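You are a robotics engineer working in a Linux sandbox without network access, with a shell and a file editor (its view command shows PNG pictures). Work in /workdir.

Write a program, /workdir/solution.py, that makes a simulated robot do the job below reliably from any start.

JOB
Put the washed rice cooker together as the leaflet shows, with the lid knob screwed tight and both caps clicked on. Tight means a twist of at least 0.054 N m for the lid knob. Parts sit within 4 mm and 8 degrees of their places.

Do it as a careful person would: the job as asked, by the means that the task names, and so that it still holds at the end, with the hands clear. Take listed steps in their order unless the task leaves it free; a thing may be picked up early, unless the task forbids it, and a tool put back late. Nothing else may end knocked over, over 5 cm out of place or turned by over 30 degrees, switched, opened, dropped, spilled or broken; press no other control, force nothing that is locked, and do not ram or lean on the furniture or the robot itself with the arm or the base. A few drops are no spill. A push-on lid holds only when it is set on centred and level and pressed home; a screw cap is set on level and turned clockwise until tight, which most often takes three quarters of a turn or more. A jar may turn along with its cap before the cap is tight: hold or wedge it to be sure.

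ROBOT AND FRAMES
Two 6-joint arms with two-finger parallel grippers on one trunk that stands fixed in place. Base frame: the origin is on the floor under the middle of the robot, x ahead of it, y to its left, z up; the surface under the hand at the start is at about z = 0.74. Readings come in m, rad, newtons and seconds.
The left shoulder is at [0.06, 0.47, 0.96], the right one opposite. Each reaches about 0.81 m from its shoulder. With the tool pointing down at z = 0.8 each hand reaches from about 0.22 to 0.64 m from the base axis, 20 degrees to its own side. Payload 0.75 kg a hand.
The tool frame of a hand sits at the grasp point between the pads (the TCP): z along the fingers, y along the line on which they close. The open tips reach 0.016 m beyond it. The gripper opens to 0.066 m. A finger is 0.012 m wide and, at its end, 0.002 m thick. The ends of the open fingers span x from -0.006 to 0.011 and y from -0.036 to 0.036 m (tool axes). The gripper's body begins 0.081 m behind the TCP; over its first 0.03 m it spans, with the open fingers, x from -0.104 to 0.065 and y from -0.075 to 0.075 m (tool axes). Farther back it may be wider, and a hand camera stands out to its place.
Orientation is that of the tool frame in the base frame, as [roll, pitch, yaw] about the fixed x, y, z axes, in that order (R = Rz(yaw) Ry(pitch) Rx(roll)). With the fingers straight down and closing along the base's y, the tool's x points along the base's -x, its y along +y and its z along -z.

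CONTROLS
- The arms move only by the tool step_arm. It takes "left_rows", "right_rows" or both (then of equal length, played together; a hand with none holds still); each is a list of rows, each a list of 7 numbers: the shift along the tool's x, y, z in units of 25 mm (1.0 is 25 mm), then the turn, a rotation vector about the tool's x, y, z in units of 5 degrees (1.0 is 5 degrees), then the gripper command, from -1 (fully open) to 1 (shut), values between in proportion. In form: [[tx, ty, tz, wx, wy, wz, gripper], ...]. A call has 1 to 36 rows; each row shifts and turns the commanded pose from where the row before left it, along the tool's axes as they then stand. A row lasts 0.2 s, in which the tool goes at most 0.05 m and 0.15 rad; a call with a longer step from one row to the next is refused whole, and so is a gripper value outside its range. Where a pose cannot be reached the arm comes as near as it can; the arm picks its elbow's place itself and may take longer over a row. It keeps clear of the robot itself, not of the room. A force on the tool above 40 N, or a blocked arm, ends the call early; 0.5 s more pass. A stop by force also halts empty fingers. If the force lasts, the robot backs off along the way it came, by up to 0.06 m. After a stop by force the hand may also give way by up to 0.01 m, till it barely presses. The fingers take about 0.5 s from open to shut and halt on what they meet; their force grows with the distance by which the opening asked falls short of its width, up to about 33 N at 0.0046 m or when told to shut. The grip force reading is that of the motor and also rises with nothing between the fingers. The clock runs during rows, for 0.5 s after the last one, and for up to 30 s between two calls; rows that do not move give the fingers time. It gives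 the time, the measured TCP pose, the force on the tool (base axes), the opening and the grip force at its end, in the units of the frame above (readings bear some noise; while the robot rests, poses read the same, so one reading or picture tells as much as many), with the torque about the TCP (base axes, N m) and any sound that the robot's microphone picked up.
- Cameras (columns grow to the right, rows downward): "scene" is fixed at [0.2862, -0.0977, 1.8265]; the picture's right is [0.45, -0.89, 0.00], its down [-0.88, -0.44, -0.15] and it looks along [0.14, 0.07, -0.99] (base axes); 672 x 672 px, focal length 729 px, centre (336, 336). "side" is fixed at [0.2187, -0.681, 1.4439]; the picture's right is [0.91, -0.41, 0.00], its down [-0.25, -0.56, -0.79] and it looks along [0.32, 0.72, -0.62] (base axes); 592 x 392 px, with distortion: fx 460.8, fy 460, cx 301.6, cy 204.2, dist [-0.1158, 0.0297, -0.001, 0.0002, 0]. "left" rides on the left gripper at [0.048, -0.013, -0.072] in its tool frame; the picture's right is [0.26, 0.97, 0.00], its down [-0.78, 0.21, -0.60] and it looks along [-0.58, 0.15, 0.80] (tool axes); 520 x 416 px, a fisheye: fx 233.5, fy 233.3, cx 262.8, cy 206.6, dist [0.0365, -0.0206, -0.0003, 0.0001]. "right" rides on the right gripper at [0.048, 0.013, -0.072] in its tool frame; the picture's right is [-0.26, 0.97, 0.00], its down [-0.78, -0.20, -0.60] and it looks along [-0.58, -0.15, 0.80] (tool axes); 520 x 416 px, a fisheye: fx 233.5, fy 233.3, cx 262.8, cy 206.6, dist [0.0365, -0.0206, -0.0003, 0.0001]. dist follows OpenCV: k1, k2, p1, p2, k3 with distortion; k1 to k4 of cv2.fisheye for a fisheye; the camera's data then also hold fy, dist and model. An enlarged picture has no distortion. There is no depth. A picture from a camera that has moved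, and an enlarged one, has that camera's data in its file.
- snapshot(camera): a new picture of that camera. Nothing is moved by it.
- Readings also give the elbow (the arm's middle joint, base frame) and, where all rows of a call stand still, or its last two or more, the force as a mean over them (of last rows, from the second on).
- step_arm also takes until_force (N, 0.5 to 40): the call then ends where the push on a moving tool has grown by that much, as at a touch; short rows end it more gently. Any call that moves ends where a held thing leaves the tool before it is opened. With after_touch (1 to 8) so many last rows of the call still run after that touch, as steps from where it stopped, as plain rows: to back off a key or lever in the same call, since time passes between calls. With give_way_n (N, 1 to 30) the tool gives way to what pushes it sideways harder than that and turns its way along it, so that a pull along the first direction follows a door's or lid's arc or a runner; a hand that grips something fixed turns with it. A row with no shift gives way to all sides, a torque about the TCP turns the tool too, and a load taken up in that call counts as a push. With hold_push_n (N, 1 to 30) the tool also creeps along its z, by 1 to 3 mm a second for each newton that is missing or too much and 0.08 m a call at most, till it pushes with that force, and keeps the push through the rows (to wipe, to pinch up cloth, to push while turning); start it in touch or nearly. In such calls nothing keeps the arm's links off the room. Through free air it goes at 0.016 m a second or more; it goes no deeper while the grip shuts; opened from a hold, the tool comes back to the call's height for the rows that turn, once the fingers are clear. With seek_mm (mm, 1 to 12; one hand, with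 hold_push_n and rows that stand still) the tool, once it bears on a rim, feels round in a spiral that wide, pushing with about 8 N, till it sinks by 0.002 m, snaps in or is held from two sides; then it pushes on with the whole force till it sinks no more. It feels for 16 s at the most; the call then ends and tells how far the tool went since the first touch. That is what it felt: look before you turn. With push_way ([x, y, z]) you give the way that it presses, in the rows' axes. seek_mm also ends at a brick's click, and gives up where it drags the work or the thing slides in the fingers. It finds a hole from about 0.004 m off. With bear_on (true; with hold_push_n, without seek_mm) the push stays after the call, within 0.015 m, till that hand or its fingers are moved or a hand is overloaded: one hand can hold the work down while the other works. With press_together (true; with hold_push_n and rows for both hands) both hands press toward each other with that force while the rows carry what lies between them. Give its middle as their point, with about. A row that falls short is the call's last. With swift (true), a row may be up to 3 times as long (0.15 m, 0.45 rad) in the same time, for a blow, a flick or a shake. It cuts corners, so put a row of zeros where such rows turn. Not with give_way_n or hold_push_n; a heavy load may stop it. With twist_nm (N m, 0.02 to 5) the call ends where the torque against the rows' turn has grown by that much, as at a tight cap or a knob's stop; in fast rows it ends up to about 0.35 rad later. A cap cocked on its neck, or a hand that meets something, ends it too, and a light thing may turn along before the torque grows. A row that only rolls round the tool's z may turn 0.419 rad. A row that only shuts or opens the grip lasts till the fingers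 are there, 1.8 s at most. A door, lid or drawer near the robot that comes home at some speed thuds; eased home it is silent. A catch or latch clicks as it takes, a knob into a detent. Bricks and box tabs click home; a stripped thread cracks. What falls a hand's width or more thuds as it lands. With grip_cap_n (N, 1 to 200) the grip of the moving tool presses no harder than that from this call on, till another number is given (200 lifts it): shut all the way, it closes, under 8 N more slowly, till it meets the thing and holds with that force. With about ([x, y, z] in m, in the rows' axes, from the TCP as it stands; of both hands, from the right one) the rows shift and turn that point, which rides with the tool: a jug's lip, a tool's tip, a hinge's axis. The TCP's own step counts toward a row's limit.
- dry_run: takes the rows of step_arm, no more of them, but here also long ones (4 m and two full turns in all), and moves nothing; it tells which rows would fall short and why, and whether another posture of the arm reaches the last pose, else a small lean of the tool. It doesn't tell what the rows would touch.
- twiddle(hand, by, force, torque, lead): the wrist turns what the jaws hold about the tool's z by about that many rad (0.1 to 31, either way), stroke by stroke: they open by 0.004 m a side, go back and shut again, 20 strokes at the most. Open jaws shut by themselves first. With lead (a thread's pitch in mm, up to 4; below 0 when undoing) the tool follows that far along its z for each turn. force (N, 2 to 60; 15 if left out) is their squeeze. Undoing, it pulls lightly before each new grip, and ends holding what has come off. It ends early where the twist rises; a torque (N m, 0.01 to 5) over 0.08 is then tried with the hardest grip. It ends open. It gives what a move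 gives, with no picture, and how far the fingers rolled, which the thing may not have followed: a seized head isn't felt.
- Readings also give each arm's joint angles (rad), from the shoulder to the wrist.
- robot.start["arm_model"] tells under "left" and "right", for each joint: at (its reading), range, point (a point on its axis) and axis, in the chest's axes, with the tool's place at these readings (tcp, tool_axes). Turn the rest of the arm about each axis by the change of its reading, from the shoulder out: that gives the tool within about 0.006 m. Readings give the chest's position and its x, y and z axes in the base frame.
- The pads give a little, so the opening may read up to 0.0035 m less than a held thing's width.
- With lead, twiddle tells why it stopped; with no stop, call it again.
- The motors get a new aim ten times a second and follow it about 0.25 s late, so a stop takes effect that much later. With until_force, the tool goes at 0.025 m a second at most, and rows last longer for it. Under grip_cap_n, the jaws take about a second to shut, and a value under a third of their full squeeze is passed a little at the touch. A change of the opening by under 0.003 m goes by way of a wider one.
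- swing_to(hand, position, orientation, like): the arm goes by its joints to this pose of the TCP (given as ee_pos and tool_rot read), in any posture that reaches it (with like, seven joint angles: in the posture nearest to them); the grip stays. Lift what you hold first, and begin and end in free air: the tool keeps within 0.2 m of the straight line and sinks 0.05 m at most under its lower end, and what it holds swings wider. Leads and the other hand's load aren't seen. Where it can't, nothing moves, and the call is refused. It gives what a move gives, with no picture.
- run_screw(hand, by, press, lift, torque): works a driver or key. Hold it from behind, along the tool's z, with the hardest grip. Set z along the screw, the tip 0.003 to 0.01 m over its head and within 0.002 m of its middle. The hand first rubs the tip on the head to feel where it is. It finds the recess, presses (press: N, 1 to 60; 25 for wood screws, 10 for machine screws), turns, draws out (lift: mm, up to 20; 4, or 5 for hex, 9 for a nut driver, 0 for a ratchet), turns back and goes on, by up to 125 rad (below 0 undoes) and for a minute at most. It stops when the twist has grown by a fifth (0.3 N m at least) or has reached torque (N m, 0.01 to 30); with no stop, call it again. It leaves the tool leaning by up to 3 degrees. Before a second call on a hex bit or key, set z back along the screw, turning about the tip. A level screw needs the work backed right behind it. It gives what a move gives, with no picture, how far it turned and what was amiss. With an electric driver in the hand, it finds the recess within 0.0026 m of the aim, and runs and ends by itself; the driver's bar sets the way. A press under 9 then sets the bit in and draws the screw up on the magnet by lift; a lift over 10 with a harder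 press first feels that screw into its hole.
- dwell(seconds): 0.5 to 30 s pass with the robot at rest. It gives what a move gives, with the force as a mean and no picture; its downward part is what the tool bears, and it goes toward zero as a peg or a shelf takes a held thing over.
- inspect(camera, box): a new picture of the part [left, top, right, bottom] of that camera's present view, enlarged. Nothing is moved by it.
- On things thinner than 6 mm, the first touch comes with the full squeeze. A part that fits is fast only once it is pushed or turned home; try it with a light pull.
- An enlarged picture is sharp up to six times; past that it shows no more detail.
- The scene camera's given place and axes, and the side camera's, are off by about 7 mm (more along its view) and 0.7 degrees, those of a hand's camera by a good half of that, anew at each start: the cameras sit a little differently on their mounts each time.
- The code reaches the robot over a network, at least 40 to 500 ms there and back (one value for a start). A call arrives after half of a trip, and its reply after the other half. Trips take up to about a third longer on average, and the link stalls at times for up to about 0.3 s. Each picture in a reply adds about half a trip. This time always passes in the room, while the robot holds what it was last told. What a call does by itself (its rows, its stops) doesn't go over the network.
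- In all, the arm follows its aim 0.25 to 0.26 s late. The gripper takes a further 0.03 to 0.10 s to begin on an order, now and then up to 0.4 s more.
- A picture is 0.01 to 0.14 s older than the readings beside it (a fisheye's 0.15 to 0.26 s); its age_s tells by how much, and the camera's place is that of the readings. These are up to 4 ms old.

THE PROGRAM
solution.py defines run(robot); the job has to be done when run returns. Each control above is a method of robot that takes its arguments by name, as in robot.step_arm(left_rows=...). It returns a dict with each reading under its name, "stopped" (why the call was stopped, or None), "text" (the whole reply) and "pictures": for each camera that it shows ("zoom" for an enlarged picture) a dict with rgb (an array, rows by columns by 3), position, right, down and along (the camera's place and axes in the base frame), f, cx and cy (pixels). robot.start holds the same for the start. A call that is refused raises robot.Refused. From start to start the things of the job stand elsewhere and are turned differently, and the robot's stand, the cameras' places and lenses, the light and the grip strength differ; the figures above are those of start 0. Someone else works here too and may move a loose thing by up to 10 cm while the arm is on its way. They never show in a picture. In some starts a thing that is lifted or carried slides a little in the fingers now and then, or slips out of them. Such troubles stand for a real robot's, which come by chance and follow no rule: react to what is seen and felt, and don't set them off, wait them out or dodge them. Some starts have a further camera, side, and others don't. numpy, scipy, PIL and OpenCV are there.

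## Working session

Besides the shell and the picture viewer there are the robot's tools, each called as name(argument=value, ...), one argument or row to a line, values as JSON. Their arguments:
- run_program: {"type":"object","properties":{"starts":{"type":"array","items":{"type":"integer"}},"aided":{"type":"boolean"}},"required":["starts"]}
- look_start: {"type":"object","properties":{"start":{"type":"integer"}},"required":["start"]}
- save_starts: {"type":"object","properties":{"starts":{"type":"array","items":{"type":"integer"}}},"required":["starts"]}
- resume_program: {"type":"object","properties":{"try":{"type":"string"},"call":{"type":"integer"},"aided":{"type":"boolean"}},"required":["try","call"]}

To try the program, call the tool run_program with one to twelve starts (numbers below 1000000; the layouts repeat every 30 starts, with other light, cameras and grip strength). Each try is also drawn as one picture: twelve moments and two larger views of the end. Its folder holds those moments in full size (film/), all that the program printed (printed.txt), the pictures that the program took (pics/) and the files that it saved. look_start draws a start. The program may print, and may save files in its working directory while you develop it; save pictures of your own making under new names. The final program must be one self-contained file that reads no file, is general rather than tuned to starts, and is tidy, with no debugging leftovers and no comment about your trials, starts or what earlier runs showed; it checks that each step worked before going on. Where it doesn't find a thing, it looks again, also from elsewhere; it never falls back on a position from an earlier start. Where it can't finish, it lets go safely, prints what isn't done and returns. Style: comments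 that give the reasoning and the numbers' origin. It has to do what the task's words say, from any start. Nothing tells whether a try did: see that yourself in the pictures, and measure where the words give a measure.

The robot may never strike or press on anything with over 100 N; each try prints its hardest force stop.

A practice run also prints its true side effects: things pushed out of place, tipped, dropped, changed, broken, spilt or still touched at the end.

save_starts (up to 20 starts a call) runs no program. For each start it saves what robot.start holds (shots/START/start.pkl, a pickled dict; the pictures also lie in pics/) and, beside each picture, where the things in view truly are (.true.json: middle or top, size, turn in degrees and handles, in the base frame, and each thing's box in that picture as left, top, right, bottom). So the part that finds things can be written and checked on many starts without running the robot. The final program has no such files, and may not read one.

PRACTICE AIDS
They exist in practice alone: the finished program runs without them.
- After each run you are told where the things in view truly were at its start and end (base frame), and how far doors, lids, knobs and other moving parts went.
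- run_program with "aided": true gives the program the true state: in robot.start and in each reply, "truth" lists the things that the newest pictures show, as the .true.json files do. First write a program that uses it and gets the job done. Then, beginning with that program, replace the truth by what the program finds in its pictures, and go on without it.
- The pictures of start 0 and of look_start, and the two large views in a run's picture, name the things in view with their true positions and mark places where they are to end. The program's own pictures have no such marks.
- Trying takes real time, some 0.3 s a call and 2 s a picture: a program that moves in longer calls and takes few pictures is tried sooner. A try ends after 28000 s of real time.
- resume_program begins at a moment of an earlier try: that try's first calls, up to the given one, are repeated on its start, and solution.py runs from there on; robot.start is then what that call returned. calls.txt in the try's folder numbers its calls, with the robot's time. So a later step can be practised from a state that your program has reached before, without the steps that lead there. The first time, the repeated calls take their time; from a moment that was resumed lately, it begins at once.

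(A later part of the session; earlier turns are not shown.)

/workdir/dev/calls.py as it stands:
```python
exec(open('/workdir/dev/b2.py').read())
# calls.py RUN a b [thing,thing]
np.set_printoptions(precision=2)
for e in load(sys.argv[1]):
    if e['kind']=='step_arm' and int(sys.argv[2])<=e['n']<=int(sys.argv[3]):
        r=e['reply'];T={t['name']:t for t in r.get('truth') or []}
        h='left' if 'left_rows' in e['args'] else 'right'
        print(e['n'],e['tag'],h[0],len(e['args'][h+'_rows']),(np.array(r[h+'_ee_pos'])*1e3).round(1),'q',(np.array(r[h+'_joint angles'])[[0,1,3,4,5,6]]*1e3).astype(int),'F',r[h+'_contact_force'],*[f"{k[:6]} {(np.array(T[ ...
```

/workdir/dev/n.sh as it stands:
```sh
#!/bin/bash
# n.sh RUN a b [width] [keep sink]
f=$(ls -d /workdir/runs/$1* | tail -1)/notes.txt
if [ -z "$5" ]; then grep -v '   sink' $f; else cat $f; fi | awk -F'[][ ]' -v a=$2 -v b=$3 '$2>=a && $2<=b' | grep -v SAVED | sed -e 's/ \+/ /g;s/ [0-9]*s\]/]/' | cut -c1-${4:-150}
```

```bash
cd /workdir; dev/n.sh 039_start93 70 380 130 | awk '/=====/{p=1} p' | awk '/FIT switch/{print;exit} 1' | grep -v -E ' pad |room' | head -60;  python3 dev/calls.py 039_start93 84 110 'switch cap,rice cooker' | cut -c1-190
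```

```text
[70] ===== switch cap Lw26:45@-29>45@0
[72] look switch cap 0.79 168 [ 0.2 -1.1 -0. -2.8 -2.9 4.4]
[77] pick miss [ 0.4 -0.4 -0.9 -2.3 -0.3 7.2]
[86] held 0.72 124 0.72 124 [ -0.8 0.4 1.2 -25.8 -9.6 -15.3]
[86] base cooker 0.4 520 [-0.6 -0.6 -0.4 -0.3 1.8 -2. ]
[90] peck 0 [0. 0.] hover [ -0.2 0.2 -11.5 11.9 -5.7 7.3]
[102] peck 1 [-0.6 0.2] hover [-0.4 -0.3 -9.2 12.1 -2.9 12. ]
[112] peck 2 [ 0.2 -0.5] hover [ 0.4 0.4 -10.8 8.4 -5.6 8.8]
[126] held 0.76 122 0.76 122 [ -0.1 0.1 0.2 -19.9 -1. -10.3]
[133] held 0.74 123 0.74 123 [ 0. 0.1 -0.1 -7.6 0.7 -3.3]
[133] base cooker 0.37 507 [ 0.4 -0.4 -0.7 -4.1 3.7 -16.5]
[139] peck 0 [0. 0.] hover [ 0.4 -0.1 -10.6 5.2 -10.7 10.3]
[153] peck 3 [0.7 0.6] hover [ 0.1 0.2 -7.3 24. -13.1 25. ]
[161] peck 4 [-1.4 -0.3] hover [ 0.4 0.1 -8.2 18.9 -10.3 16.2]
[170] held 0.75 122 0.75 122 [-0. 0. 0. -2. 0.2 -0.8]
[170] base cooker 0.4 509 [ -0.3 -0.2 -0.8 -2.6 10.6 -31.8]
[177] peck 0 [0. 0.] hover [ 0.4 -0.4 -9.9 6.9 -8. 2.8]
[183] peck 5 [ 1.4 -0.4] hover [ -0.1 -0.2 -10.3 12.4 -4.1 5.6]
[193] peck 6 [-0.5 0.9] hover [ -0.3 -0.3 -10.5 -4.3 2.3 4.5]
[208] held 0.75 122 0.75 122 [-0. -0. 0. 1.7 -0.6 0.8]
[208] base cooker 0.41 509 [ -0.3 -0.4 -1. -1.6 11. -30.9]
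[212] peck 0 [0. 0.] hover [ 0.2 0. -10.7 8.1 -10.6 12.2]
[218] peck 7 [-0.8 -1. ] hover [ -0.1 0.3 -11.1 15.8 -3.9 8.1]
[223] peck 8 [1.8 0.6] hover [ 0.3 0.3 -13.1 1.8 4.9 4.4]
[239] held 0.75 123 0.75 123 [-0. 0. 0. 2. 0.7 1.3]
[239] base cooker 0.41 512 [ -0.2 -0.3 -1.2 -3. 10.4 -31.5]
[242] peck 0 [0. 0.] hover [ -0.4 0.2 -11.5 2.4 -8.2 8.7]
[254] peck 9 [-2. 0.3] hover [ -0.1 -0.2 -7.3 16.2 -12.9 14.3]
[262] held 0.73 123 0.73 123 [-0. -0. -0. -4.4 -0.7 -2.3]
[263] TROUBLE the switch cap would not go in
[274] cooker 0.44 [ -3.6 -0.6 0. -0. -0. -41.5]
[276] search switch cap [ -6. -184. 8.8] 0.61
[276] hole switch cap [ 0. -0. -1.] sight 0.89 dark 0.00
[276] hole switch cap [ 0.8 -0.5 0. ] sight 0.44 dark 0.05
[278] hole switch cap [-0.8 0.5 -0. ] sight 0.52 dark 0.04
[278] ===== switch cap Lw26:37@-33>37@-2
[281] look switch cap 0.64 177 [ 0.2 -0.7 -0.2 23.5 8.5 5.1]
[288] pick miss [ 0.9 -0.2 -0. 0.6 -1.5 3. ]
[298] held 0.86 113 0.86 113 [ 0.2 0.4 0.9 -8.3 38.1 -10.3]
[298] base cooker 0.52 421 [ 0.4 -0.2 -0.4 -1.3 -3.1 -22.7]
[304] peck 0 [0. 0.] hover [ -0.5 0.3 -11.5 12.3 1.8 7.7]
[313] peck 1 [0.2 0.5] hover [ 0.1 0.1 -7.4 29.1 -0.3 10.3]
[320] peck 2 [-0.6 -0.1] hover [-0.2 0.2 -8.8 19.6 2.1 15.4]
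[328] held 0.84 117 0.84 117 [ -0.2 -0.1 -0.9 2.8 -44.8 0.6]
[328] base cooker 0.51 423 [ -0.6 -0.4 -0.1 -0.7 -3.2 -39.4]
[334] peck 0 [0. 0.] hover [ 0.3 -0.1 -10.7 7.2 -9.3 9.9]
[343] peck 3 [ 0.7 -0.6] hover [ 0.4 -0.1 -8.4 25.6 -9. 13.6]
[354] peck 4 [-0.5 1.3] hover [ -0.1 -0.2 -10.7 3. -2.5 1.1]
[364] held 0.89 113 0.89 113 [ 0.1 0.3 1.1 -3.8 44.6 -3.2]
[367] look switch cap 0.75 170 [ 1.2 -0.8 -0.9 -6.9 -40.8 -27.9]
[367] press Lw0:15@-2>15@-2
[373] push 4 [ 0.3 -0. -0.6 4.9 0.1 5.4]
[374] push 7 [ 0.1 0.1 -0.4 5.9 1.1 5.6]
[375] push 10 [ 0.1 0.3 0.6 4.5 4.2 -1.9]
[376] >> None heard: snap
[376] push 13 [ 1.1 0.2 3.8 2.3 -4.7 0.7]
[377] FIT switch cap True {'switch cap'}
84 put l 3 [407.3  91.4 840.7] q [ 1063   534  1803 -1211   691  1920] F [0.3, -2.7, -0.3] switch [420 104 825] y-90 t1 rice c [501 115 802] y-90 t0 
87 put l 4 [405.6  91.7 835. ] q [ 1063   543  1813 -1229   679  1937] F [1.1, -1.0, 1.6] switch [419 105 819] y-91 t1 rice c [501 115 802] y-90 t0 
88 put l 3 [404.6  91.1 831. ] q [ 1065   548  1817 -1239   668  1939] F [0.4, -0.6, 3.7] switch [418 104 815] y-92 t2 rice c [501 115 802] y-90 t0 
89 put l 3 [403.6  90.  829.5] q [ 1063   548  1819 -1241   660  1941] F [0.0, -1.7, 0.8] switch [417 103 814] y-92 t2 rice c [501 115 802] y-90 t0 
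90 put l 3 [404.6  91.1 828.7] q [ 1059   548  1826 -1257   651  1960] F [0.4, -2.5, 2.1] switch [418 104 813] y-92 t2 rice c [501 115 802] y-90 t0 
91 put l 3 [404.4  92.1 826.3] q [ 1054   548  1834 -1267   635  1967] F [1.2, -2.3, 0.3] switch [418 105 811] y-92 t2 rice c [501 115 802] y-90 t0 
92 put l 3 [405.2  92.3 824.1] q [ 1047   548  1840 -1276   614  1969] F [2.4, -2.8, 0.8] switch [419 105 809] y-93 t3 rice c [501 115 802] y-90 t0 
93 put l 3 [405.2  92.4 823.7] q [ 1047   548  1841 -1276   613  1974] F [2.4, -1.7, 1.8] switch [419 105 808] y-93 t3 rice c [501 115 802] y-90 t0 
94 put l 3 [404.9  92.7 822.5] q [ 1045   550  1845 -1285   606  1984] F [4.6, -3.3, 1.5] switch [419 105 807] y-93 t3 rice c [501 115 802] y-90 t0 
95 put l 3 [403.2  94.8 824. ] q [ 1054   550  1841 -1264   637  1967] F [1.3, 4.6, -1.1] switch [417 108 809] y-92 t2 rice c [500 115 802] y-92 t0 
96 put l 3 [403.6  93.4 824.7] q [ 1056   550  1838 -1265   639  1967] F [-0.9, 6.8, 0.8] switch [417 106 809] y-92 t2 rice c [500 115 802] y-92 t0 
97 put l 3 [403.8  93.2 824.9] q [ 1056   550  1836 -1265   639  1967] F [-1.7, 8.4, 1.5] switch [417 106 810] y-92 t2 rice c [500 115 802] y-92 t0 
98 put l 3 [401.9  88.8 826.8] q [ 1063   550  1827 -1258   639  1965] F [-2.6, 5.2, 2.2] switch [415 101 811] y-92 t2 rice c [500 115 802] y-91 t0 
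99 put l 3 [403.7  88.5 827.6] q [ 1059   550  1827 -1271   635  1967] F [-1.1, -0.6, -0.1] switch [417 101 812] y-93 t2 rice c [500 115 802] y-91 t0 
100 put l 3 [404.1  90.1 827. ] q [ 1059   550  1831 -1272   639  1972] F [0.3, -1.5, 0.5] switch [418 103 812] y-93 t2 rice c [500 115 802] y-91 t0 
101 put l 3 [403.5  92.3 825.7] q [ 1058   550  1834 -1267   642  1976] F [0.3, 0.5, 2.2] switch [417 105 810] y-92 t2 rice c [500 115 802] y-91 t0 
102 put l 3 [404.   91.8 826.3] q [ 1058   550  1834 -1276   642  1977] F [0.0, -1.4, 1.6] switch [418 105 811] y-92 t2 rice c [500 115 802] y-91 t0 
103 put l 3 [403.7  91.1 825.3] q [ 1056   550  1834 -1272   634  1977] F [-0.1, -1.0, 4.5] switch [417 104 810] y-92 t2 rice c [500 115 802] y-91 t0 
104 put l 3 [404.1  90.7 825.2] q [ 1054   550  1838 -1285   625  1979] F [0.2, -2.4, 6.0] switch [418 103 810] y-93 t2 rice c [500 115 803] y-91 t0 
105 put l 3 [402.7  93.5 825.5] q [ 1061   550  1836 -1264   651  1967] F [-0.8, 4.9, 2.5] switch [416 106 810] y-92 t2 rice c [500 115 802] y-91 t0 
106 put l 3 [403.3  92.1 826.7] q [ 1061   550  1831 -1262   651  1965] F [-2.8, 4.0, 0.7] switch [417 105 811] y-92 t2 rice c [500 115 802] y-91 t0 
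107 put l 3 [404.3  91.5 827.9] q [ 1061   552  1827 -1262   654  1965] F [-1.8, 4.3, 0.8] switch [418 104 813] y-92 t2 rice c [500 115 802] y-91 t0 
108 put l 3 [405.1  91.  829. ] q [ 1061   552  1824 -1262   656  1965] F [-3.1, 5.2, 0.3] switch [418 104 814] y-92 t2 rice c [500 115 802] y-91 t0 
109 put l 3 [404.   90.3 828. ] q [ 1061   552  1822 -1255   651  1960] F [0.3, -0.8, -0.1] switch [418 103 813] y-92 t2 rice c [500 115 802] y-91 t0 
110 put l 3 [404.1  90.1 828.1] q [ 1061   552  1824 -1257   651  1960] F [0.2, -0.3, 1.2] switch [418 103 813] y-92 t2 rice c [500 115 802] y-91 t0 
```

```bash
cd /workdir && wc -l src/*.py && ls runs | tail -20 && cat src/74_find.py
```

```text
   101 src/10_math.py
   165 src/20_shape.py
   223 src/30_view.py
   344 src/40_arm.py
    75 src/50_things.py
    66 src/55_room.py
   151 src/60_cell.py
   198 src/70_plan.py
   125 src/74_find.py
   225 src/75_survey.py
   261 src/80_hands.py
   196 src/90_job.py
  2130 total
035_start4
035_start5
036_start32
036_start33
036_start34
036_start35
037_start60
037_start62
037_start64
037_start66
038_start2
038_start3
039_start101
039_start103
039_start91
039_start92
039_start93
039_start97
039_start98
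039_start99


# ---------------------------------------------------------------- finding a part in a picture

# The parts' colours (see View.coloured). The wood is at about 0.2 red, 0.15 to 0.3 yellow and -0.3 bright.
COLOURS = {
    'switch cap': lambda red, yellow, bright: (red > 0.4) & (yellow < 0.22),
    'drip cup': lambda red, yellow, bright: (red < -0.06) & (yellow < -0.04),
    'inner pot': lambda red, yellow, bright: (np.hypot(red - 0.01, yellow) < 0.1) & (bright < -0.4),
    'steam basket': lambda red, yellow, bright: (np.hypot(red - 0.01, yellow) < 0.09) & (bright > -0.4),
    'lid': lambda red, yellow, bright: np.hypot(red - 0.01, yellow) < 0.09,
    'lid knob': lambda red, yellow, bright: (np.hypot(red - 0.01, yellow) < 0.1) & (bright < -0.2),
    'vent cap': lambda red, yellow, bright: (red > 0.36) & (yellow > 0.24) & (bright > -1.2),
    'paddle holder': lambda red, yellow, bright: (red < -0.06) & (yellow > 0.15),
    'paddle': lambda red, yellow, bright: (red > 0.05) & (yellow - red > 0.12) & (bright > -1.3),
}
BOARD = np.array([[-230, -310], [100, 310]]) * MM


def sizes(shifts, angles):
    return np.r_[np.array(shifts) * MM, np.array(angles) * DEG]


def raised(pose, height):
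    return shift(Z * height) @ pose


def upright(pose, height):
    """The pose without its tilt, with the point at that height on its axis kept in place."""
    return frame(turns(Z, heading(pose[:3, 0])), carry(pose, Z * height) - Z * height)


def off_board(points):
    """How far beyond each of the board's four edges the points are."""
    return np.concatenate([BOARD[0] - points[..., :2], points[..., :2] - BOARD[1]], -1)


def white_of(view, cooker):
    pixels = view.pixels(carry(cooker.pose, turns(Z, np.arange(36) * 10 * DEG) @ X * 0.073 + Z * 0.105))
    pixels = pixels[view.shows(pixels)]
    return np.median(sample(view.tone, pixels) @ HUES, 0) if len(pixels) > 8 else np.array([0.04, 0.05, 5.1])


def spots(view, part, white, others, count=5):
    """The likeliest places for a part: patches of its colour and size, rather on the board and not on other things."""
    cell = 2 * MM
    grid = np.stack(np.meshgrid(np.arange(-0.38, 0.26, cell), np.arange(-0.48, 0.48, cell), 0.6 * part.high[2]), -1)[:, :, 0]
    pixels = view.pixels(grid)
    extent = (part.high - part.low)[:2]
    ticks = np.arange(-45, 46) * cell
    away = np.hypot(ticks, ticks[:, None])
    disc, ring = away < np.sqrt(extent.prod()) / 2, abs(away - extent.max() / 2 - 0.009) < 0.006
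    taken = np.max([view.cover(thing, thing.pose) for thing in others], 0)
    shown = sample(view.coloured(COLOURS[part.name], white) * (1 - 0.6 * taken), pixels) * view.shows(pixels)
    if part.name == 'paddle':  # it stands out only against the board; the table has its colour
        shown *= off_board(grid + (grid - view.eye) * grid[..., 2:] / (view.eye - grid)[..., 2:]).max(-1) < -0.005
    worth = cv2.filter2D(shown, -1, disc / disc.sum() - 0.6 * ring / ring.sum())
    worth *= np.exp(-np.maximum(off_board(grid).max(-1) - 0.02, 0) / 0.08)
    found = []
    while len(found) < count and worth.max() > 0.04:
        found.append(grid[np.unravel_index(worth.argmax(), worth.shape)])
        worth[norm(grid - found[-1]) < min(part.radius, 0.04) + 0.008] = 0
    return found


def laid(part, rotation, eye, spot, level):
    """The pose in which a part, so turned and with its middle on the line of sight to a spot, touches what carries it.

    That is the board or the table, unless a `level` is given.
    """
    points, middle = (np.vstack([part.shape.skin, part.shape.edges[:, :3]]) - part.middle) @ rotation.T, spot
    for _ in range(2):
        floor = level or np.where(off_board(points + middle).max(1) < 0, 0, -0.01)
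        middle = eye + (spot - eye) * ((floor - points[:, 2]).max() - eye[2]) / (spot - eye)[2]
    return frame(rotation, middle - rotation @ part.middle)


def lying(part, eye, spot, level):
    """Guesses (pose, doubts) at how a part lies at a spot: on any of its sides, and near the board's edge leaning over it."""
    beyond = off_board(spot)
    outward = np.array([-X, -Y, X, Y])[beyond.argmax()]
    leans, guesses = [0], []
    if -0.004 - 0.1 * part.radius < beyond.max() < part.radius and not level:
        leans += [6, 12] if part.radius > 0.06 else [12, 19, 26, 33, 41, 50]
    for rest, lean in itertools.product(part.rests, leans):
        count = 1 if part.name == 'lid' else 24 // part.order if abs(rest[2, 2]) > 0.9 else 24
        for rotation in turn(np.cross(Z, outward) * lean * DEG) @ turns(Z, np.arange(count) * 15 * DEG) @ rest:
            pose = laid(part, rotation, eye, spot, level)
            slack = [15, 15] if level else [0.7, 5] if lean else [0.3, 0.3]
            pivot = frame(turns(Z, heading(outward)), carry(pose, part.middle))
            guesses.append((pose, doubts(pose, pivot, sizes([4, 4, 0.05 * slack[1]], slack + [8]))))
    return guesses


def match(view, part, guesses, white, radius):
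    """The best of some guesses at a part's pose. Its score also tells how well it covers the patch of its colour."""
    starts = [(worth, len(view.edges(part.shape, pose, 6)[0]), pose, spread) for guess, spread in guesses for worth, pose in
              slides(view, part.shape, guess, radius, 1, level=True, steps=5 if len(guesses) > 30 else 16)]
    tried = {id(s): s for key in (lambda s: s[0], lambda s: (s[0] - 0.1) * s[1], lambda s: s[0] * (tilt(s[2]) < 0.05))
             for s in sorted(starts, key=key)[-8:]}
    colour, best = view.coloured(COLOURS[part.name], white), (0, Fit(None, 0.0, None, 0))
    steps = np.clip(np.hypot(*map(norm, view.slopes(1.5))) - EDGE_STEP, 0, 0.3)
    for _, _, pose, spread in tried.values():
        fit = refine([view], part.shape, pose, spread, (16, 12, 8, 6, 4, 3))
        cover = view.cover(part, fit.pose)
        rim = cv2.dilate(cover, np.ones((15, 15))) - cover
        stands_out = (colour * cover).sum() / (cover.sum() + 1) - (colour * rim).sum() / (rim.sum() + 1)
        fit.score += 0.3 * min(stands_out - (0 if part.name == 'paddle' else 0.7), 0)  # the paddle is much like the wood
        # The right pose also leaves no edge on the part unexplained. Most parts stand upright, and few lean.
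        drawn = np.zeros_like(cover)
        drawn[tuple(view.edges(part.shape, fit.pose)[2].round().astype(int).T[::-1])] = 1
        own = steps * (cover + rim * colour)
        explained = (own * cv2.dilate(drawn, np.ones((9, 9)))).sum() / (own.sum() + 1e-6)
        likely = 1.05 ** (tilt(fit.pose) < 1) * 1.1 ** (abs(pose[2, :3]).max() > 0.999)
        best = max(best, (fit.score * explained ** 2 * likely, fit), key=lambda b: b[0])
    return best[1]


def darkness(view, part, pose):
    """How much darker than the face around it a cap's or the knob's hole is, if the part lies like this."""
    across = np.array([-1, 0, 1]) * MM
    hole = np.array([[(x, y, 0) for y in 1.5 * across] for x in across])
    face = np.array([(side * part.high[0] * (0.8 if part.name == 'vent cap' else 0.6), y, 0) for side in (-1, 1) for y in 1.5 * across])
    hole, face = (sample(view.tone, view.pixels(carry(pose, points)))[..., 0] for points in (hole, face))
    return np.median(face) - hole.mean(1).min()
```

```bash
cd /workdir && cat src/75_survey.py
```

```text
# ---------------------------------------------------------------- finding the parts

class Survey(Cell):
    """Knows where the parts are."""

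    def __init__(self, robot):
        super().__init__(robot)
        self.parts = make_parts()
        self.things.update({part.name: part for part in self.parts})
        self.in_hand = None  # the arm, the part as it sits in it, and where it was taken from
        self.tried = set()  # the parts that a hand has brought to the cooker

    def home(self, part):
        """Where the part belongs, given where the thing that carries it is."""
        base = self.things[part.base]
        return upright(base.pose @ inverse(base.home) @ part.home, part.depth)

    def seated(self, part):
        if part.pose is None or part.name not in self.tried:
            return False
        off = part.offset(part.pose, self.home(part))
        if part.name == 'paddle':  # little of it shows from above, but only its holder can keep it upright there
            return norm(off[:3]) < 16 * MM and norm(off[3:5]) < 15 * DEG
        free_to_turn = part.name == 'lid' and self.seated(self.things['lid knob'])
        return (norm(off[:2]) < 6 * MM and -4 * MM < off[2] < part.proud + 3.5 * MM and norm(off[3:5]) < 10 * DEG and
                (abs(off[5]) < 7.5 * DEG or free_to_turn))

    def settle(self, part):
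        """A seated part's height is known better than a picture tells it; a round one counts as turned like its base."""
        home = self.home(part)
        if part.name != 'paddle holder':
            part.pose = upright(part.pose, 0)
        if part.order > 2:
            part.pose[:3, :3] = home[:3, :3]
        part.pose[2, 3] = home[2, 3]

    def screens(self, point, *without):
        return [(t.shape, t.pose) for t in self.obstacles('table', 'board', 'trunk', *without)
                if norm(t.centre - point) < t.radius + 0.15]

    def clear_view(self, point=None, radius=None):
        for arm in self.arms:
            self.park(arm)
        return self.scene_view(point, radius)

    def look_from(self, point, side):
        """Brings a hand's camera high over the things to where it sees a point from about that side, and gives the arm."""
        best = -np.inf, None, None
        for arm in self.arms:
            course = heading(point - carry(arm.origin, arm.shoulder))
            places = [point * [1, 1, 0] + [dx, dy, 0.25] for dx, dy in itertools.product(np.arange(-4, 5) * 0.05, repeat=2)]
            poses = np.array([tool_pose(place, course + swing * DEG, lean * DEG) for place in places
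                              for swing in range(-90, 181, 90) for lean in (-20, 0, 25)])
            joints, eyes = arm.solve(poses), arm.eye_pose(poses)
            sight = unit(point - eyes[:, :3, 3])
            fingers = unit(carry(poses, PAD) - eyes[:, :3, 3])
            able = (arm.room(joints) > 0.15) & (dot(sight, eyes[:, :3, 2]) > 0.75) & (dot(sight, fingers) < 0.97)
            worth = np.where(able, np.minimum(-sight @ side, 0.5) - 0.05 * norm(joints - arm.joints), -np.inf)
            best = max(best, (worth.max(), arm, joints[worth.argmax()]), key=lambda b: b[0])
        _, arm, joints = best
        if arm is None:
            raise Trouble('no hand can look there')
        self.park(self.arms[arm is self.arms[0]])
        arm.opening = OPEN
        self.travel(arm, joints)
        return arm

    def eyes(self):
        """Ways to take pictures: from above, and then from the hands over several places on the board."""
        yield self.clear_view
        for x, y in itertools.product((-0.2, 0.05), (-0.22, 0.22)):
            yield self.look_from(np.array([x, y, 0]), -unit(np.array([x, y, 0]))).close_view

    def level(self, part, eye, spot):
        """The height of any other thing that the line of sight to a spot meets, or 0."""
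        points = eye + (spot - eye) * ((np.arange(0.18, 0.002, -MM) - eye[2]) / (spot - eye)[2])[:, None]
        met = clearance(shift(points), np.zeros((1, 4)), self.obstacles(part.name, 'trunk')) < 0
        return points[met.argmax(), 2] * met.any()

    def search(self, part, eye, known):
        """Looks for a part at the patches of its colour and at the known poses. Gives the best fit and its picture."""
        whole = eye()
        white, best = white_of(whole, self.things['cooker']), (Fit(None, 0.0, None, 0), None)
        places = spots(whole, part, white, self.obstacles(part.name, 'board', 'table', 'trunk'))
        for spot in places[:2] + [carry(pose, part.middle) for pose in known] + places[2:]:
            view = eye(spot, max(0.08 * norm(whole.eye - spot), part.radius + 0.025))
            if view is None:
                continue
            view.screens += self.screens(spot, part.name)
            guesses = lying(part, view.eye, spot, self.level(part, view.eye, spot))
            guesses += [(pose, doubts(pose, shift(carry(pose, part.middle)), sizes([3, 3, 1], [3, 3, 5]))) for pose in known]
            fit = match(view, part, guesses, white, 0.25 * part.radius + 0.003)
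            twin = self.things.get({'lid': 'steam basket', 'steam basket': 'lid'}.get(part.name))
            if twin and twin.pose is None and match(view, twin, lying(twin, view.eye, spot, 0), white, 0.02).score > fit.score:
                continue  # these two have the same outline
            note('search', part.name, spot * 1e3, round(fit.score, 2))
            best = max(best, (fit, view), key=lambda b: b[0].score)
            if fit.score > SURE:
                break
        return best

    def find(self, part):
        """Finds a part wherever it is."""
        if part.name == 'paddle' and 'stand' not in self.things and self.find_stand():
            return
        known = [self.home(part)] if part.name in self.tried else []
        if part.name == 'paddle' and 'stand' in self.things:
            known.append(raised(self.things['stand'].pose, 2 * MM))
        part.pose = None
        for eye in self.eyes():
            fit, view = self.search(part, eye, known)
            if fit.score > SEEN:
                break
        else:
            raise Trouble(f'the {part.name} is nowhere to be seen')
        pose = fit.pose
        mark([view], part.shape, pose)
        if part.name == 'lid':
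            pose = find_turn(view, pose, inverse(part.home) @ self.things['vent cap'].home, vent_shape()).pose
        part.pose = pose
        if part.name in ('switch cap', 'lid knob', 'vent cap') and not self.seated(part):
            part.pose = self.find_hole(part, view)
        part.lies_flat = abs(part.pose[2, :3]).max() > np.cos(2 * DEG) and carry(part.pose, part.shape.skin)[:, 2].min() < 1 * MM

    def find_stand(self):
        """The paddle in its stand shows more edges than either does alone. Tells whether they were found."""
        both = Thing('paddle', paddle_shape(stood=True))
        both.rests, both.order = [np.eye(3)], 2
        for eye in self.eyes():
            fit, view = self.search(both, eye, [])
            if fit.score > SEEN:
                mark([view], both.shape, fit.pose)
                self.things['stand'] = Thing('stand', stand_shape(), fit.pose)
                self.things['paddle'].pose = raised(fit.pose, 2 * MM)
                return True
        return False

    def find_hole(self, part, view):
        """The caps and the knob have the same outline on several of their sides. Only their hole tells which it is."""
        count = 4 if part.name == 'switch cap' else 2
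        poses = [part.pose @ shift(part.middle) @ spin(Y * 2 * np.pi * k / count) @ shift(-part.middle) for k in range(count)]
        poses.sort(key=lambda pose: unit(view.eye - part.centre) @ pose[:3, 2])  # by how well the hole would show
        poses.sort(key=lambda pose: pose[2, 2] > 0.6)
        for pose in poses[:-1]:
            seen, place = view, pose
            if unit(pose[:3, 3] - view.eye) @ pose[:3, 2] < 0.25:
                seen = self.look_from(pose[:3, 3], -pose[:3, 2]).close_view(part.centre, part.radius + 0.015)
                place = locate([seen], part.shape, [pose], sizes([3, 3, 1], [1, 1, 2]), 0.008).pose
            note('hole', part.name, pose[:3, 2], 'sight %.2f' % (unit(pose[:3, 3] - seen.eye) @ pose[:3, 2]), 'dark %.2f' % darkness(seen, part, place)); mark([seen], part.shape, place)
            if darkness(seen, part, place) > 0.2:
                return pose
        return poses[-1]

    def still_there(self, part):
        """Looks from above whether a part is where it was."""
        view = self.clear_view(part.centre, max(0.083, part.radius + 0.025))
        view.screens = self.screens(part.centre)
        spread = doubts(part.pose, shift(part.centre), sizes([2, 2, 0.1], [0.2, 0.2, 1]))
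        fit = locate([view], part.shape, [part.pose], spread, 0.003, level=True)
        note('check', part.name, round(fit.score, 2), gap(part.pose, fit.pose) * 1e3); mark([view], part.shape, fit.pose)
        if fit.score > SEEN:
            part.pose = fit.pose
        return fit.score > SEEN

    def check(self, part):
        if part.pose is None or not self.still_there(part):
            self.find(part)

    def strayed(self, part):
        """Tells whether a fitted part has left its place and is clearly seen at another."""
        pose = part.pose
        if not self.still_there(part):
            fit, _ = self.search(part, self.clear_view, [pose])
            if fit.score > SURE and norm(carry(fit.pose, part.middle) - part.centre) > 0.015:
                return True
        part.pose = pose
        return False

    def check_cooker(self):
        """The cooker is light and may have been shifted, with all that sits on it."""
        cooker = self.things['cooker']
        riders = [part for part in self.parts if self.seated(part)]
        spread = sizes([5, 5, 0.01], [0.01, 0.01, 5])
        for radius, yaws in ((0.01, [0]), (0.12, range(-180, 180, 10))):
            view = self.clear_view(cooker.centre, 0.13 + radius)
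            view.screens = [(part.shape, part.pose) for part in riders if radius < 0.1]
            fit = locate([view], cooker.shape, [cooker.pose @ spin(Z * yaw * DEG) for yaw in yaws], spread, radius, 3 + len(yaws) // 3, level=True)
            note('cooker', round(fit.score, 2), gap(np.eye(4), fit.pose) * 1e3)
            if fit.score > 0.33:
                break
        if fit.score < SEEN:
            raise Trouble('the cooker is not to be seen')
        for part in riders:
            part.pose = fit.pose @ inverse(cooker.pose) @ part.pose
        cooker.pose = fit.pose

    def sight_lid(self):
        """Finds the lid on the cooker from above: its middle by the knob, and its turn by the vent or the vent's cap."""
        lid, knob, cap = (self.things[name] for name in ('lid', 'lid knob', 'vent cap'))
        capped = self.seated(cap)
        view = self.clear_view(knob.centre, 0.08)
        fit = locate([view], knob.shape, [knob.pose], sizes([4, 4, 0.01], [0.01] * 3), 0.012, level=True)
        if fit.score < SEEN:
            raise Trouble('the knob is not on the lid')
        knob.pose[:2, 3] = lid.pose[:2, 3] = fit.pose[:2, 3]
        vent = inverse(lid.home) @ cap.home
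        found = find_turn(view, lid.pose, vent, cap.shape if capped else vent_shape())
        note('lid', round(fit.score, 2), round(found.score, 2)); mark([view], knob.shape, fit.pose); mark([view], cap.shape if capped else vent_shape(), found.pose @ vent)
        if found.score < SEEN:
            raise Trouble('the vent is not to be seen')
        lid.pose = found.pose
        if capped:
            cap.pose = lid.pose @ vent


def find_turn(view, pose, place, shape):
    """The turn about its own axis at which a round thing shows a small shape that sits at a place on it."""
    poses = pose @ frame(turns(Z, np.arange(0, 360, 3) * DEG))
    worth = [view.strength(*view.edges(shape, p @ place)[2:], 1.5).sum() for p in poses]
    pose = poses[np.argmax(worth)]
    fit = refine([view], shape, pose @ place, doubts(pose @ place, pose, sizes([0.5, 0.5, 0.1], [0.1, 0.1, 5])), (8, 5, 3, 3))
    fit.pose = pose @ spin(Z * heading(carry(inverse(pose), fit.pose[:3, 3])))
    return fit
```

```bash
cd /workdir && cat src/80_hands.py
```

```text
# ---------------------------------------------------------------- handling parts

KNOB_HOLD = 17.5 * MM  # high on the knob, so that the fingers pass over the vent and its cap


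class Hands(Survey):
    """Takes parts, sets them down, presses and turns them."""

    def hand_views(self, arm, point, radius, wide=False, load=None):
        """An enlarged picture of a ball, and the whole picture if that is asked for or the ball is too near."""
        close = arm.close_view(point, radius)
        wide = wide or not close or radius > 0.6 * norm(point - arm.eye_pose()[:3, 3])
        views = [view for view in (close, wide and arm.view()) if view]
        for view in views:
            view.screens += self.screens(point, load and load.name) + ([(load.shape, view.tool @ load.pose)] if load else [])
        return views

    def sight_part(self, arm, part, loose):
        """Finds a part anew with the camera of the hand that is over it. A loose one may lean or stand at another height."""
        views = self.hand_views(arm, part.centre, part.radius + 0.014)
        spread = sizes([3, 3, 2 if loose else 0.6], [5 if loose else 0.4] * 2 + [0.1 if part.order > 2 else 6])
        spread = doubts(part.pose, frame(part.pose[:3, :3], part.centre) if part.order > 2 and tilt(part.pose) < 1 else
                        shift(part.centre), spread)
        fit = locate(views, part.shape, [part.pose], spread, 0.008, level=True)
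        note('look', part.name, round(fit.score, 2), fit.count, gap(part.pose, fit.pose) * 1e3); mark(views, part.shape, fit.pose)
        if fit.score < SEEN:
            raise Trouble(f'the {part.name} is not where it should be')
        part.pose = fit.pose

    def widest(self, part, tool, width, least):
        """The widest opening around a part that leaves the fingers room."""
        openings = np.minimum(width + np.linspace(WIDE_GAP, least, 5), OPEN)
        free = np.array([clearance(tool[None], hand_balls(o), self.obstacles(part.name), 2.5 * MM)[0] for o in openings])
        return openings[(free > free[-1] - 0.3 * MM).argmax()]

    def come_over(self, arm, tool, load=None):
        for other in self.arms:
            if other is not arm:
                self.park(other)
        self.travel(arm, arm.solve(tool), load, pace=0.03 if load else 0.045)

    def take(self, part, move):
        """Lifts a part and gives it as it sits in the hand; None if a close look calls for another grasp."""
        arm, planned = move.arm, part.pose
        TAG[0] = 'pick'
        arm.opening = self.widest(part, move.pick, move.width, TIGHT_GAP)
        self.come_over(arm, backed(move.pick, 0.04))
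        self.sight_part(arm, part, loose=not part.lies_flat)
        tool = part.pose @ move.grasp
        free = clearance(tool[None], hand_balls(move.width + TIGHT_GAP), self.obstacles(part.name))[0]
        if norm(gap(planned, part.pose)[3:]) > 12 * DEG or arm.room(arm.solve(tool)) < -0.03 or free < -1.5 * MM:
            return None
        miss = arm.lower(tool, PAD, 0.5 * MM, within=1.2 * MM, way=way_out(tool))
        note('pick miss', miss * 1e3)
        arm.grip(move.width)
        st(arm, 'shut')
        # Shutting centres the part between the pads and turns it square to them.
        off = gap(shift(PAD), inverse(tool) @ arm.pose() @ shift(PAD)) * [1, 0, 1, 0, 1, 0]
        held = part.at(inverse(move.grasp @ nudged(shift(PAD), off) @ shift(-PAD)))
        self.in_hand = arm, held, part.pose
        sunk = part.name == 'paddle' or norm(part.centre[:2] - self.home(part)[:2, 3]) < 0.02
        arm.line(raised(arm.pose(), max(0.03, sunk * part.depth + 0.015)), pace=0.012)
        st(arm, 'lifted')
        arm.check_hold(move.width)
        return held

    def sight_held(self, views, held):
        """Finds how the part sits in the fingers: it may have slid between the pads, or turned about their line."""
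        view = views[-1] if held.radius > 0.05 else views[0]
        pads = view.tool @ shift(PAD)

        def fit_from(dx, dz, angle, reaches=(20, 14, 9, 6, 4, 3)):
            pose = pads @ frame(turns(Y, angle * DEG), [dx * MM, 0, dz * MM]) @ shift(-PAD) @ held.pose
            return refine([view], held.shape, pose, doubts(pose, pads, sizes([1.5, 0.4, 1.5], [2, 5, 2])), reaches)

        fits = [fit_from(0, 0, 0), fit_from(0, 0, 0, (9, 6, 4, 3))]
        slid = [fit_from(*start) for start in itertools.product((0, -4, 4), (0, -4, 4), (0, -10, 10)) if any(start)]
        if max(fit.score for fit in fits + slid) < 0.4:
            slid += [fit_from(*start) for start in itertools.product((-9, -4, 0, 4, 9), (-9, 0, 5, 10), (-32, -20, 0, 20, 32))]
        fit = max(fits + slid, key=lambda f: f.evidence * (1.15 if f in fits else 1))  # most parts don't slide
        note('held', round(fits[0].score, 2), fits[0].count, round(fit.score, 2), fit.count, gap(held.pose, inverse(view.tool) @ fit.pose) * 1e3); mark([view], held.shape, fit.pose)
        if fit.score < SEEN:
            raise Trouble(f'the {held.name} sits askew in the fingers')
        held.pose = inverse(view.tool) @ fit.pose
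        for view in views:
            view.screens[-1] = (held.shape, view.tool @ held.pose)

    def sight_base(self, views, part):
        """How far the thing that will carry the part is seen from where it should be, as this arm has it."""
        base = self.things[part.base]
        wobble = 3 if part.name == 'paddle' else 0.5  # the holder hangs loosely on its tongue
        spread = sizes([2, 2, 1], [wobble, wobble, 0.01 if base.order > 2 else 1.5])
        spread = doubts(base.pose, shift(base.centre), spread)
        fit = refine(views, base.shape, base.pose, spread, (14, 9, 6, 4, 3))
        plain = base.order <= 2 and fit.count > 60  # the round ones are mostly hidden by what goes into them
        if plain and fit.score < SURE:
            pushed = locate(views, base.shape, [base.pose], spread, 0.01, level=True)
            fit = pushed if pushed.score > fit.score + 0.04 else fit
        note('base', base.name, round(fit.score, 2), fit.count, gap(base.pose, fit.pose) * 1e3); mark(views, base.shape, fit.pose)
        if plain and fit.score < SEEN:
            raise Trouble(f'the {base.name} is not where it should be')
        return fit.pose @ inverse(base.pose) if fit.evidence > 3 else np.eye(4)

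    def put(self, part, move, held):
        """Brings the held part over its goal, looks at both, and lets it down."""
        arm, goal = move.arm, move.goal
        fitting = norm((goal - self.home(part))[:3, 3]) < 0.01
        depth = part.depth * fitting
        TAG[0] = 'put'
        for each in self.arms:
            each.heard = ''

        def look():
            arm.check_hold(move.width)
            views = self.hand_views(arm, carry(arm.pose() @ held.pose, held.middle * [1, 1, 0.3]), part.radius + 0.025, fitting, held)
            self.sight_held(views, held)
            return views

        if fitting:
            self.tried.add(part.name)
        self.come_over(arm, raised(goal @ inverse(held.pose), depth + 0.028), held)
        for attempt in range(5):
            arm.lower(goal @ inverse(held.pose), held.pose[:3, 3], depth + 0.014, within=3 * MM)
            views = look()
            aim = upright(self.sight_base(views, part) @ goal, depth) if fitting else goal
            if fitting and part.base == 'lid':  # it lies loosely on the stack, and a try may have shifted it
                self.things['lid'].pose[:2, 3] += (aim - goal)[:2, 3]
                goal = shift((aim - goal)[:3, 3] * [1, 1, 0]) @ goal
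            tool = aim @ inverse(held.pose)
            way = np.array([raised(goal @ inverse(held.pose), height) for height in (0, depth / 2, depth)])
            free = clearance(way, hand_balls(move.width), self.obstacles(part.name)).min()
            note('room', arm.room(arm.solve(way)), 'free %.1f' % (free * 1e3), 'elbow %.2f' % arm.joints[2])
            if arm.room(arm.solve(way)).min() < -0.06 or free < -1 * MM:
                raise Trouble(f'the {part.name} has turned too far in the fingers')
            if self.seat(arm, tool, held.pose[:3, 3], depth, attempt):
                if not (fitting and part.proud):
                    break
                # A small part that has merely been pushed back in the fingers would fall off when let go.
                look()
                if carry(arm.pose(), held.pose[:3, 3])[2] - aim[2, 3] < depth - 3 * MM:
                    break
            arm.line(raised(tool, depth + 0.028), pace=0.012)
        else:
            raise Trouble(f'the {part.name} would not go in')
        part.pose, part.lies_flat = upright(arm.pose() @ held.pose, 0) if fitting else goal, not fitting
        part.pose[2, 3] = goal[2, 3]
        self.let_go(arm, part, move.width)
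        TAG[0] = 'after'
        self.sight_part(arm, part, loose=fitting)

    def seat(self, arm, goal, foot, depth, attempt=0):
        """Lets a part down. Where it meets a rim, it is lifted and tried again a little aside. Tells whether it is in."""
        # A picture tells least along its line of sight, so the search is widest that way. The long parts have more play.
        sight = turns(Z, heading(goal[:3, 3] - arm.eye_pose(goal)[:3, 3]))
        stride = np.array([0.7, 0.4, 0]) * MM * (2 if depth > 0.03 else 1)
        height, wedged = depth, 0
        for peck in (0, 2 * attempt + 1, 2 * attempt + 2):
            aside = turns(Z, 2.4 * peck)[:, 0] * np.sqrt(peck)  # turns of the golden angle cover a disc evenly
            aim = shift(sight @ (aside * stride)) @ goal
            miss = arm.lower(aim, foot, height + 2.5 * MM, 0.5 * MM if depth < 0.012 or peck else 1 * MM, floor=min(height, depth) - 2.5 * MM)
            note('peck', peck, (aim - goal)[:2, 3] * 1e3, 'hover', miss * 1e3)
            height = arm.sink(aim, foot, depth - 3 * MM)
            wedged += height < depth - 4 * MM
            if height < 3 * MM or wedged > 2 or not depth:
                return True
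        return False

    def let_go(self, arm, part, width):
        arm.set_fingers(self.widest(part, arm.pose(), width, DROP_GAP))
        self.in_hand = None
        st(arm, 'open')
        arm.line(backed(arm.pose(), 0.04), pace=0.012)

    def press(self, cap):
        """Presses on a cap with the shut fingertips, harder and harder till it snaps."""
        # The switch stands out beyond the foot of the light cooker, which tips unless the push is drawn inward.
        outer = cap.base == 'cooker'
        inward = self.things['cooker'].pose[:3, 0] * 1.2 * MM * outer
        spot = (2 * outer, 0, cap.high[2] / MM + 7.7)  # the tips reach 7.7 mm below the pads' middle
        presser = Part(cap.name, cap.shape, cap.base, (0, 0, 0), 0, 1, [(spot, axis, 0, 0) for axis in around(12)])
        place = self.home(cap)
        place[2, 3] += 1.4 * MM  # so high a cap stands until it snaps
        moves = cheapest([station(self.arms, presser, place, 0.02)] * 2, self.obstacles(cap.name), most=1)
        if not moves:
            raise Trouble(f'the {cap.name} is out of reach')
        arm, tool = moves[0].arm, moves[0].pick
        note('press', desc(moves[0]))
        TAG[0] = 'press'
        arm.opening = 0.004
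        self.come_over(arm, raised(tool, 0.03))
        arm.lower(tool, PAD, 2 * MM, within=1.2 * MM)
        for push in range(4, 23, 3):
            miss = arm.miss(tool, PAD) * [1, 1, 0, 1, 1, 1]
            miss[:3] += inward * (push > 4)
            arm.creep(miss, PAD, push=push)
            note('push', push, arm.miss(tool, PAD) * 1e3); st(arm)
            if 'snap' in arm.heard or arm.miss(tool, PAD)[2] > 6 * MM:  # so low, the cooker tips or the tips slid off
                break
        arm.line(raised(arm.pose(), 0.04), pace=0.006)
        if 'snap' not in arm.heard:
            raise Trouble(f'the {cap.name} did not click')

    def sweep(self, point):
        """The arm and the poses of the widest stroke about a point, anticlockwise and 3 degrees apart.

        The knob is too far off for a hand that points straight down, so the hand leans and swings round it.
        """
        best = -np.inf, None, None
        for arm, lean in itertools.product(self.arms, np.arange(20, 66, 5) * DEG):
            courses = heading(point - carry(arm.origin, arm.shoulder)) + np.arange(-60, 61, 3) * DEG
            tools = tool_pose(point, courses, lean) @ shift(-PAD)
            able = np.minimum(*[arm.room(arm.solve(raised(tools, height))) for height in (0, 0.02)]) > 0.1
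            able &= clearance(tools, hand_balls(0.044), self.obstacles('lid knob', 'lid', 'vent cap')) > 0.008
            first, last = np.flatnonzero(np.r_[True, ~able[:21]])[-1], 20 + np.flatnonzero(np.r_[~able[20:], True])[0]
            if (last - first) * 3 * DEG - 0.6 * lean > best[0] and last - first > 3:
                best = (last - first) * 3 * DEG - 0.6 * lean, arm, tools[first:last]
        if best[1] is None:
            raise Trouble('the knob is out of reach')
        return best[1:]

    def turn_knob(self, angle, push):
        """Turns the knob stroke by stroke, pressing it down, and leads it to the cooker's axis. Gives the hand's turn."""
        knob = self.things['lid knob']
        point = np.r_[self.things['cooker'].pose[:2, 3], knob.home[2, 3] + KNOB_HOLD]
        arm, tools = self.sweep(point)
        span = (len(tools) - 1) * 3 * DEG
        strokes = max(int(np.ceil(abs(angle) / span)), 1)
        middle = spin(Z * span / 2) @ shift(-point) @ tools[0]
        path = frame(turns(Z, np.linspace(-0.5, 0.5, len(tools)) * angle / strokes), point) @ middle
        note('strokes', arm.name, strokes, angle / strokes / DEG, 'lean', 180 - tilt(path[0]) / DEG)
        arm.opening, turned = 0.044, 0.0
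        self.come_over(arm, raised(path[0], 0.03))
        # Shutting takes the knob to the middle between the fingers, so the arm's error that way has to be known.
        astray, seen, across = (knob.pose[:3, 3] - point) * [1, 1, 0], knob.at(knob.pose), path[0][:3, 1]
        if strokes == 1:
            self.sight_part(arm, seen, loose=True)
        error = across * ((seen.centre - knob.centre) @ across)
        path, point = shift(error) @ path, point + error
        for stroke in range(strokes):
            if stroke:
                arm.follow(arm.solve(raised(path[::-1], 6 * MM)))
            miss = arm.lower(shift(astray) @ path[0], PAD, 1 * MM, within=1.5 * MM)
            arm.grip(0.032)
            before = arm.pose()
            hub, astray = carry(inverse(before), point + astray) * [1, 0, 1], 0 * astray
            arm.creep(np.zeros(6), PAD, push=push)
            st(arm, 'push')
            arm.follow(arm.solve(raised(path[1:], -miss[2])), pace=0.024 if abs(angle) > 0.5 else 0.006, push=push)
            st(arm, 'turn')
            for _ in range(3 * (strokes == 1 and push > 0)):
                miss = np.r_[(point - carry(arm.pose(), hub)) * [1, 1, 0], gap(arm.pose(), path[-1])[3:]]
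                note('   centre', miss * 1e3)
                if norm(miss[:3]) > 0.8 * MM:
                    arm.creep(miss, hub, push=4, gain=0.8)
            turned += gap(before, arm.pose())[5]
            arm.opening = 0.044  # the fingers are quicker than the arm, so they are off before the push is
            arm.follow([arm.joints])
        arm.line(raised(arm.pose(), 0.03), pace=0.012)
        return turned
```

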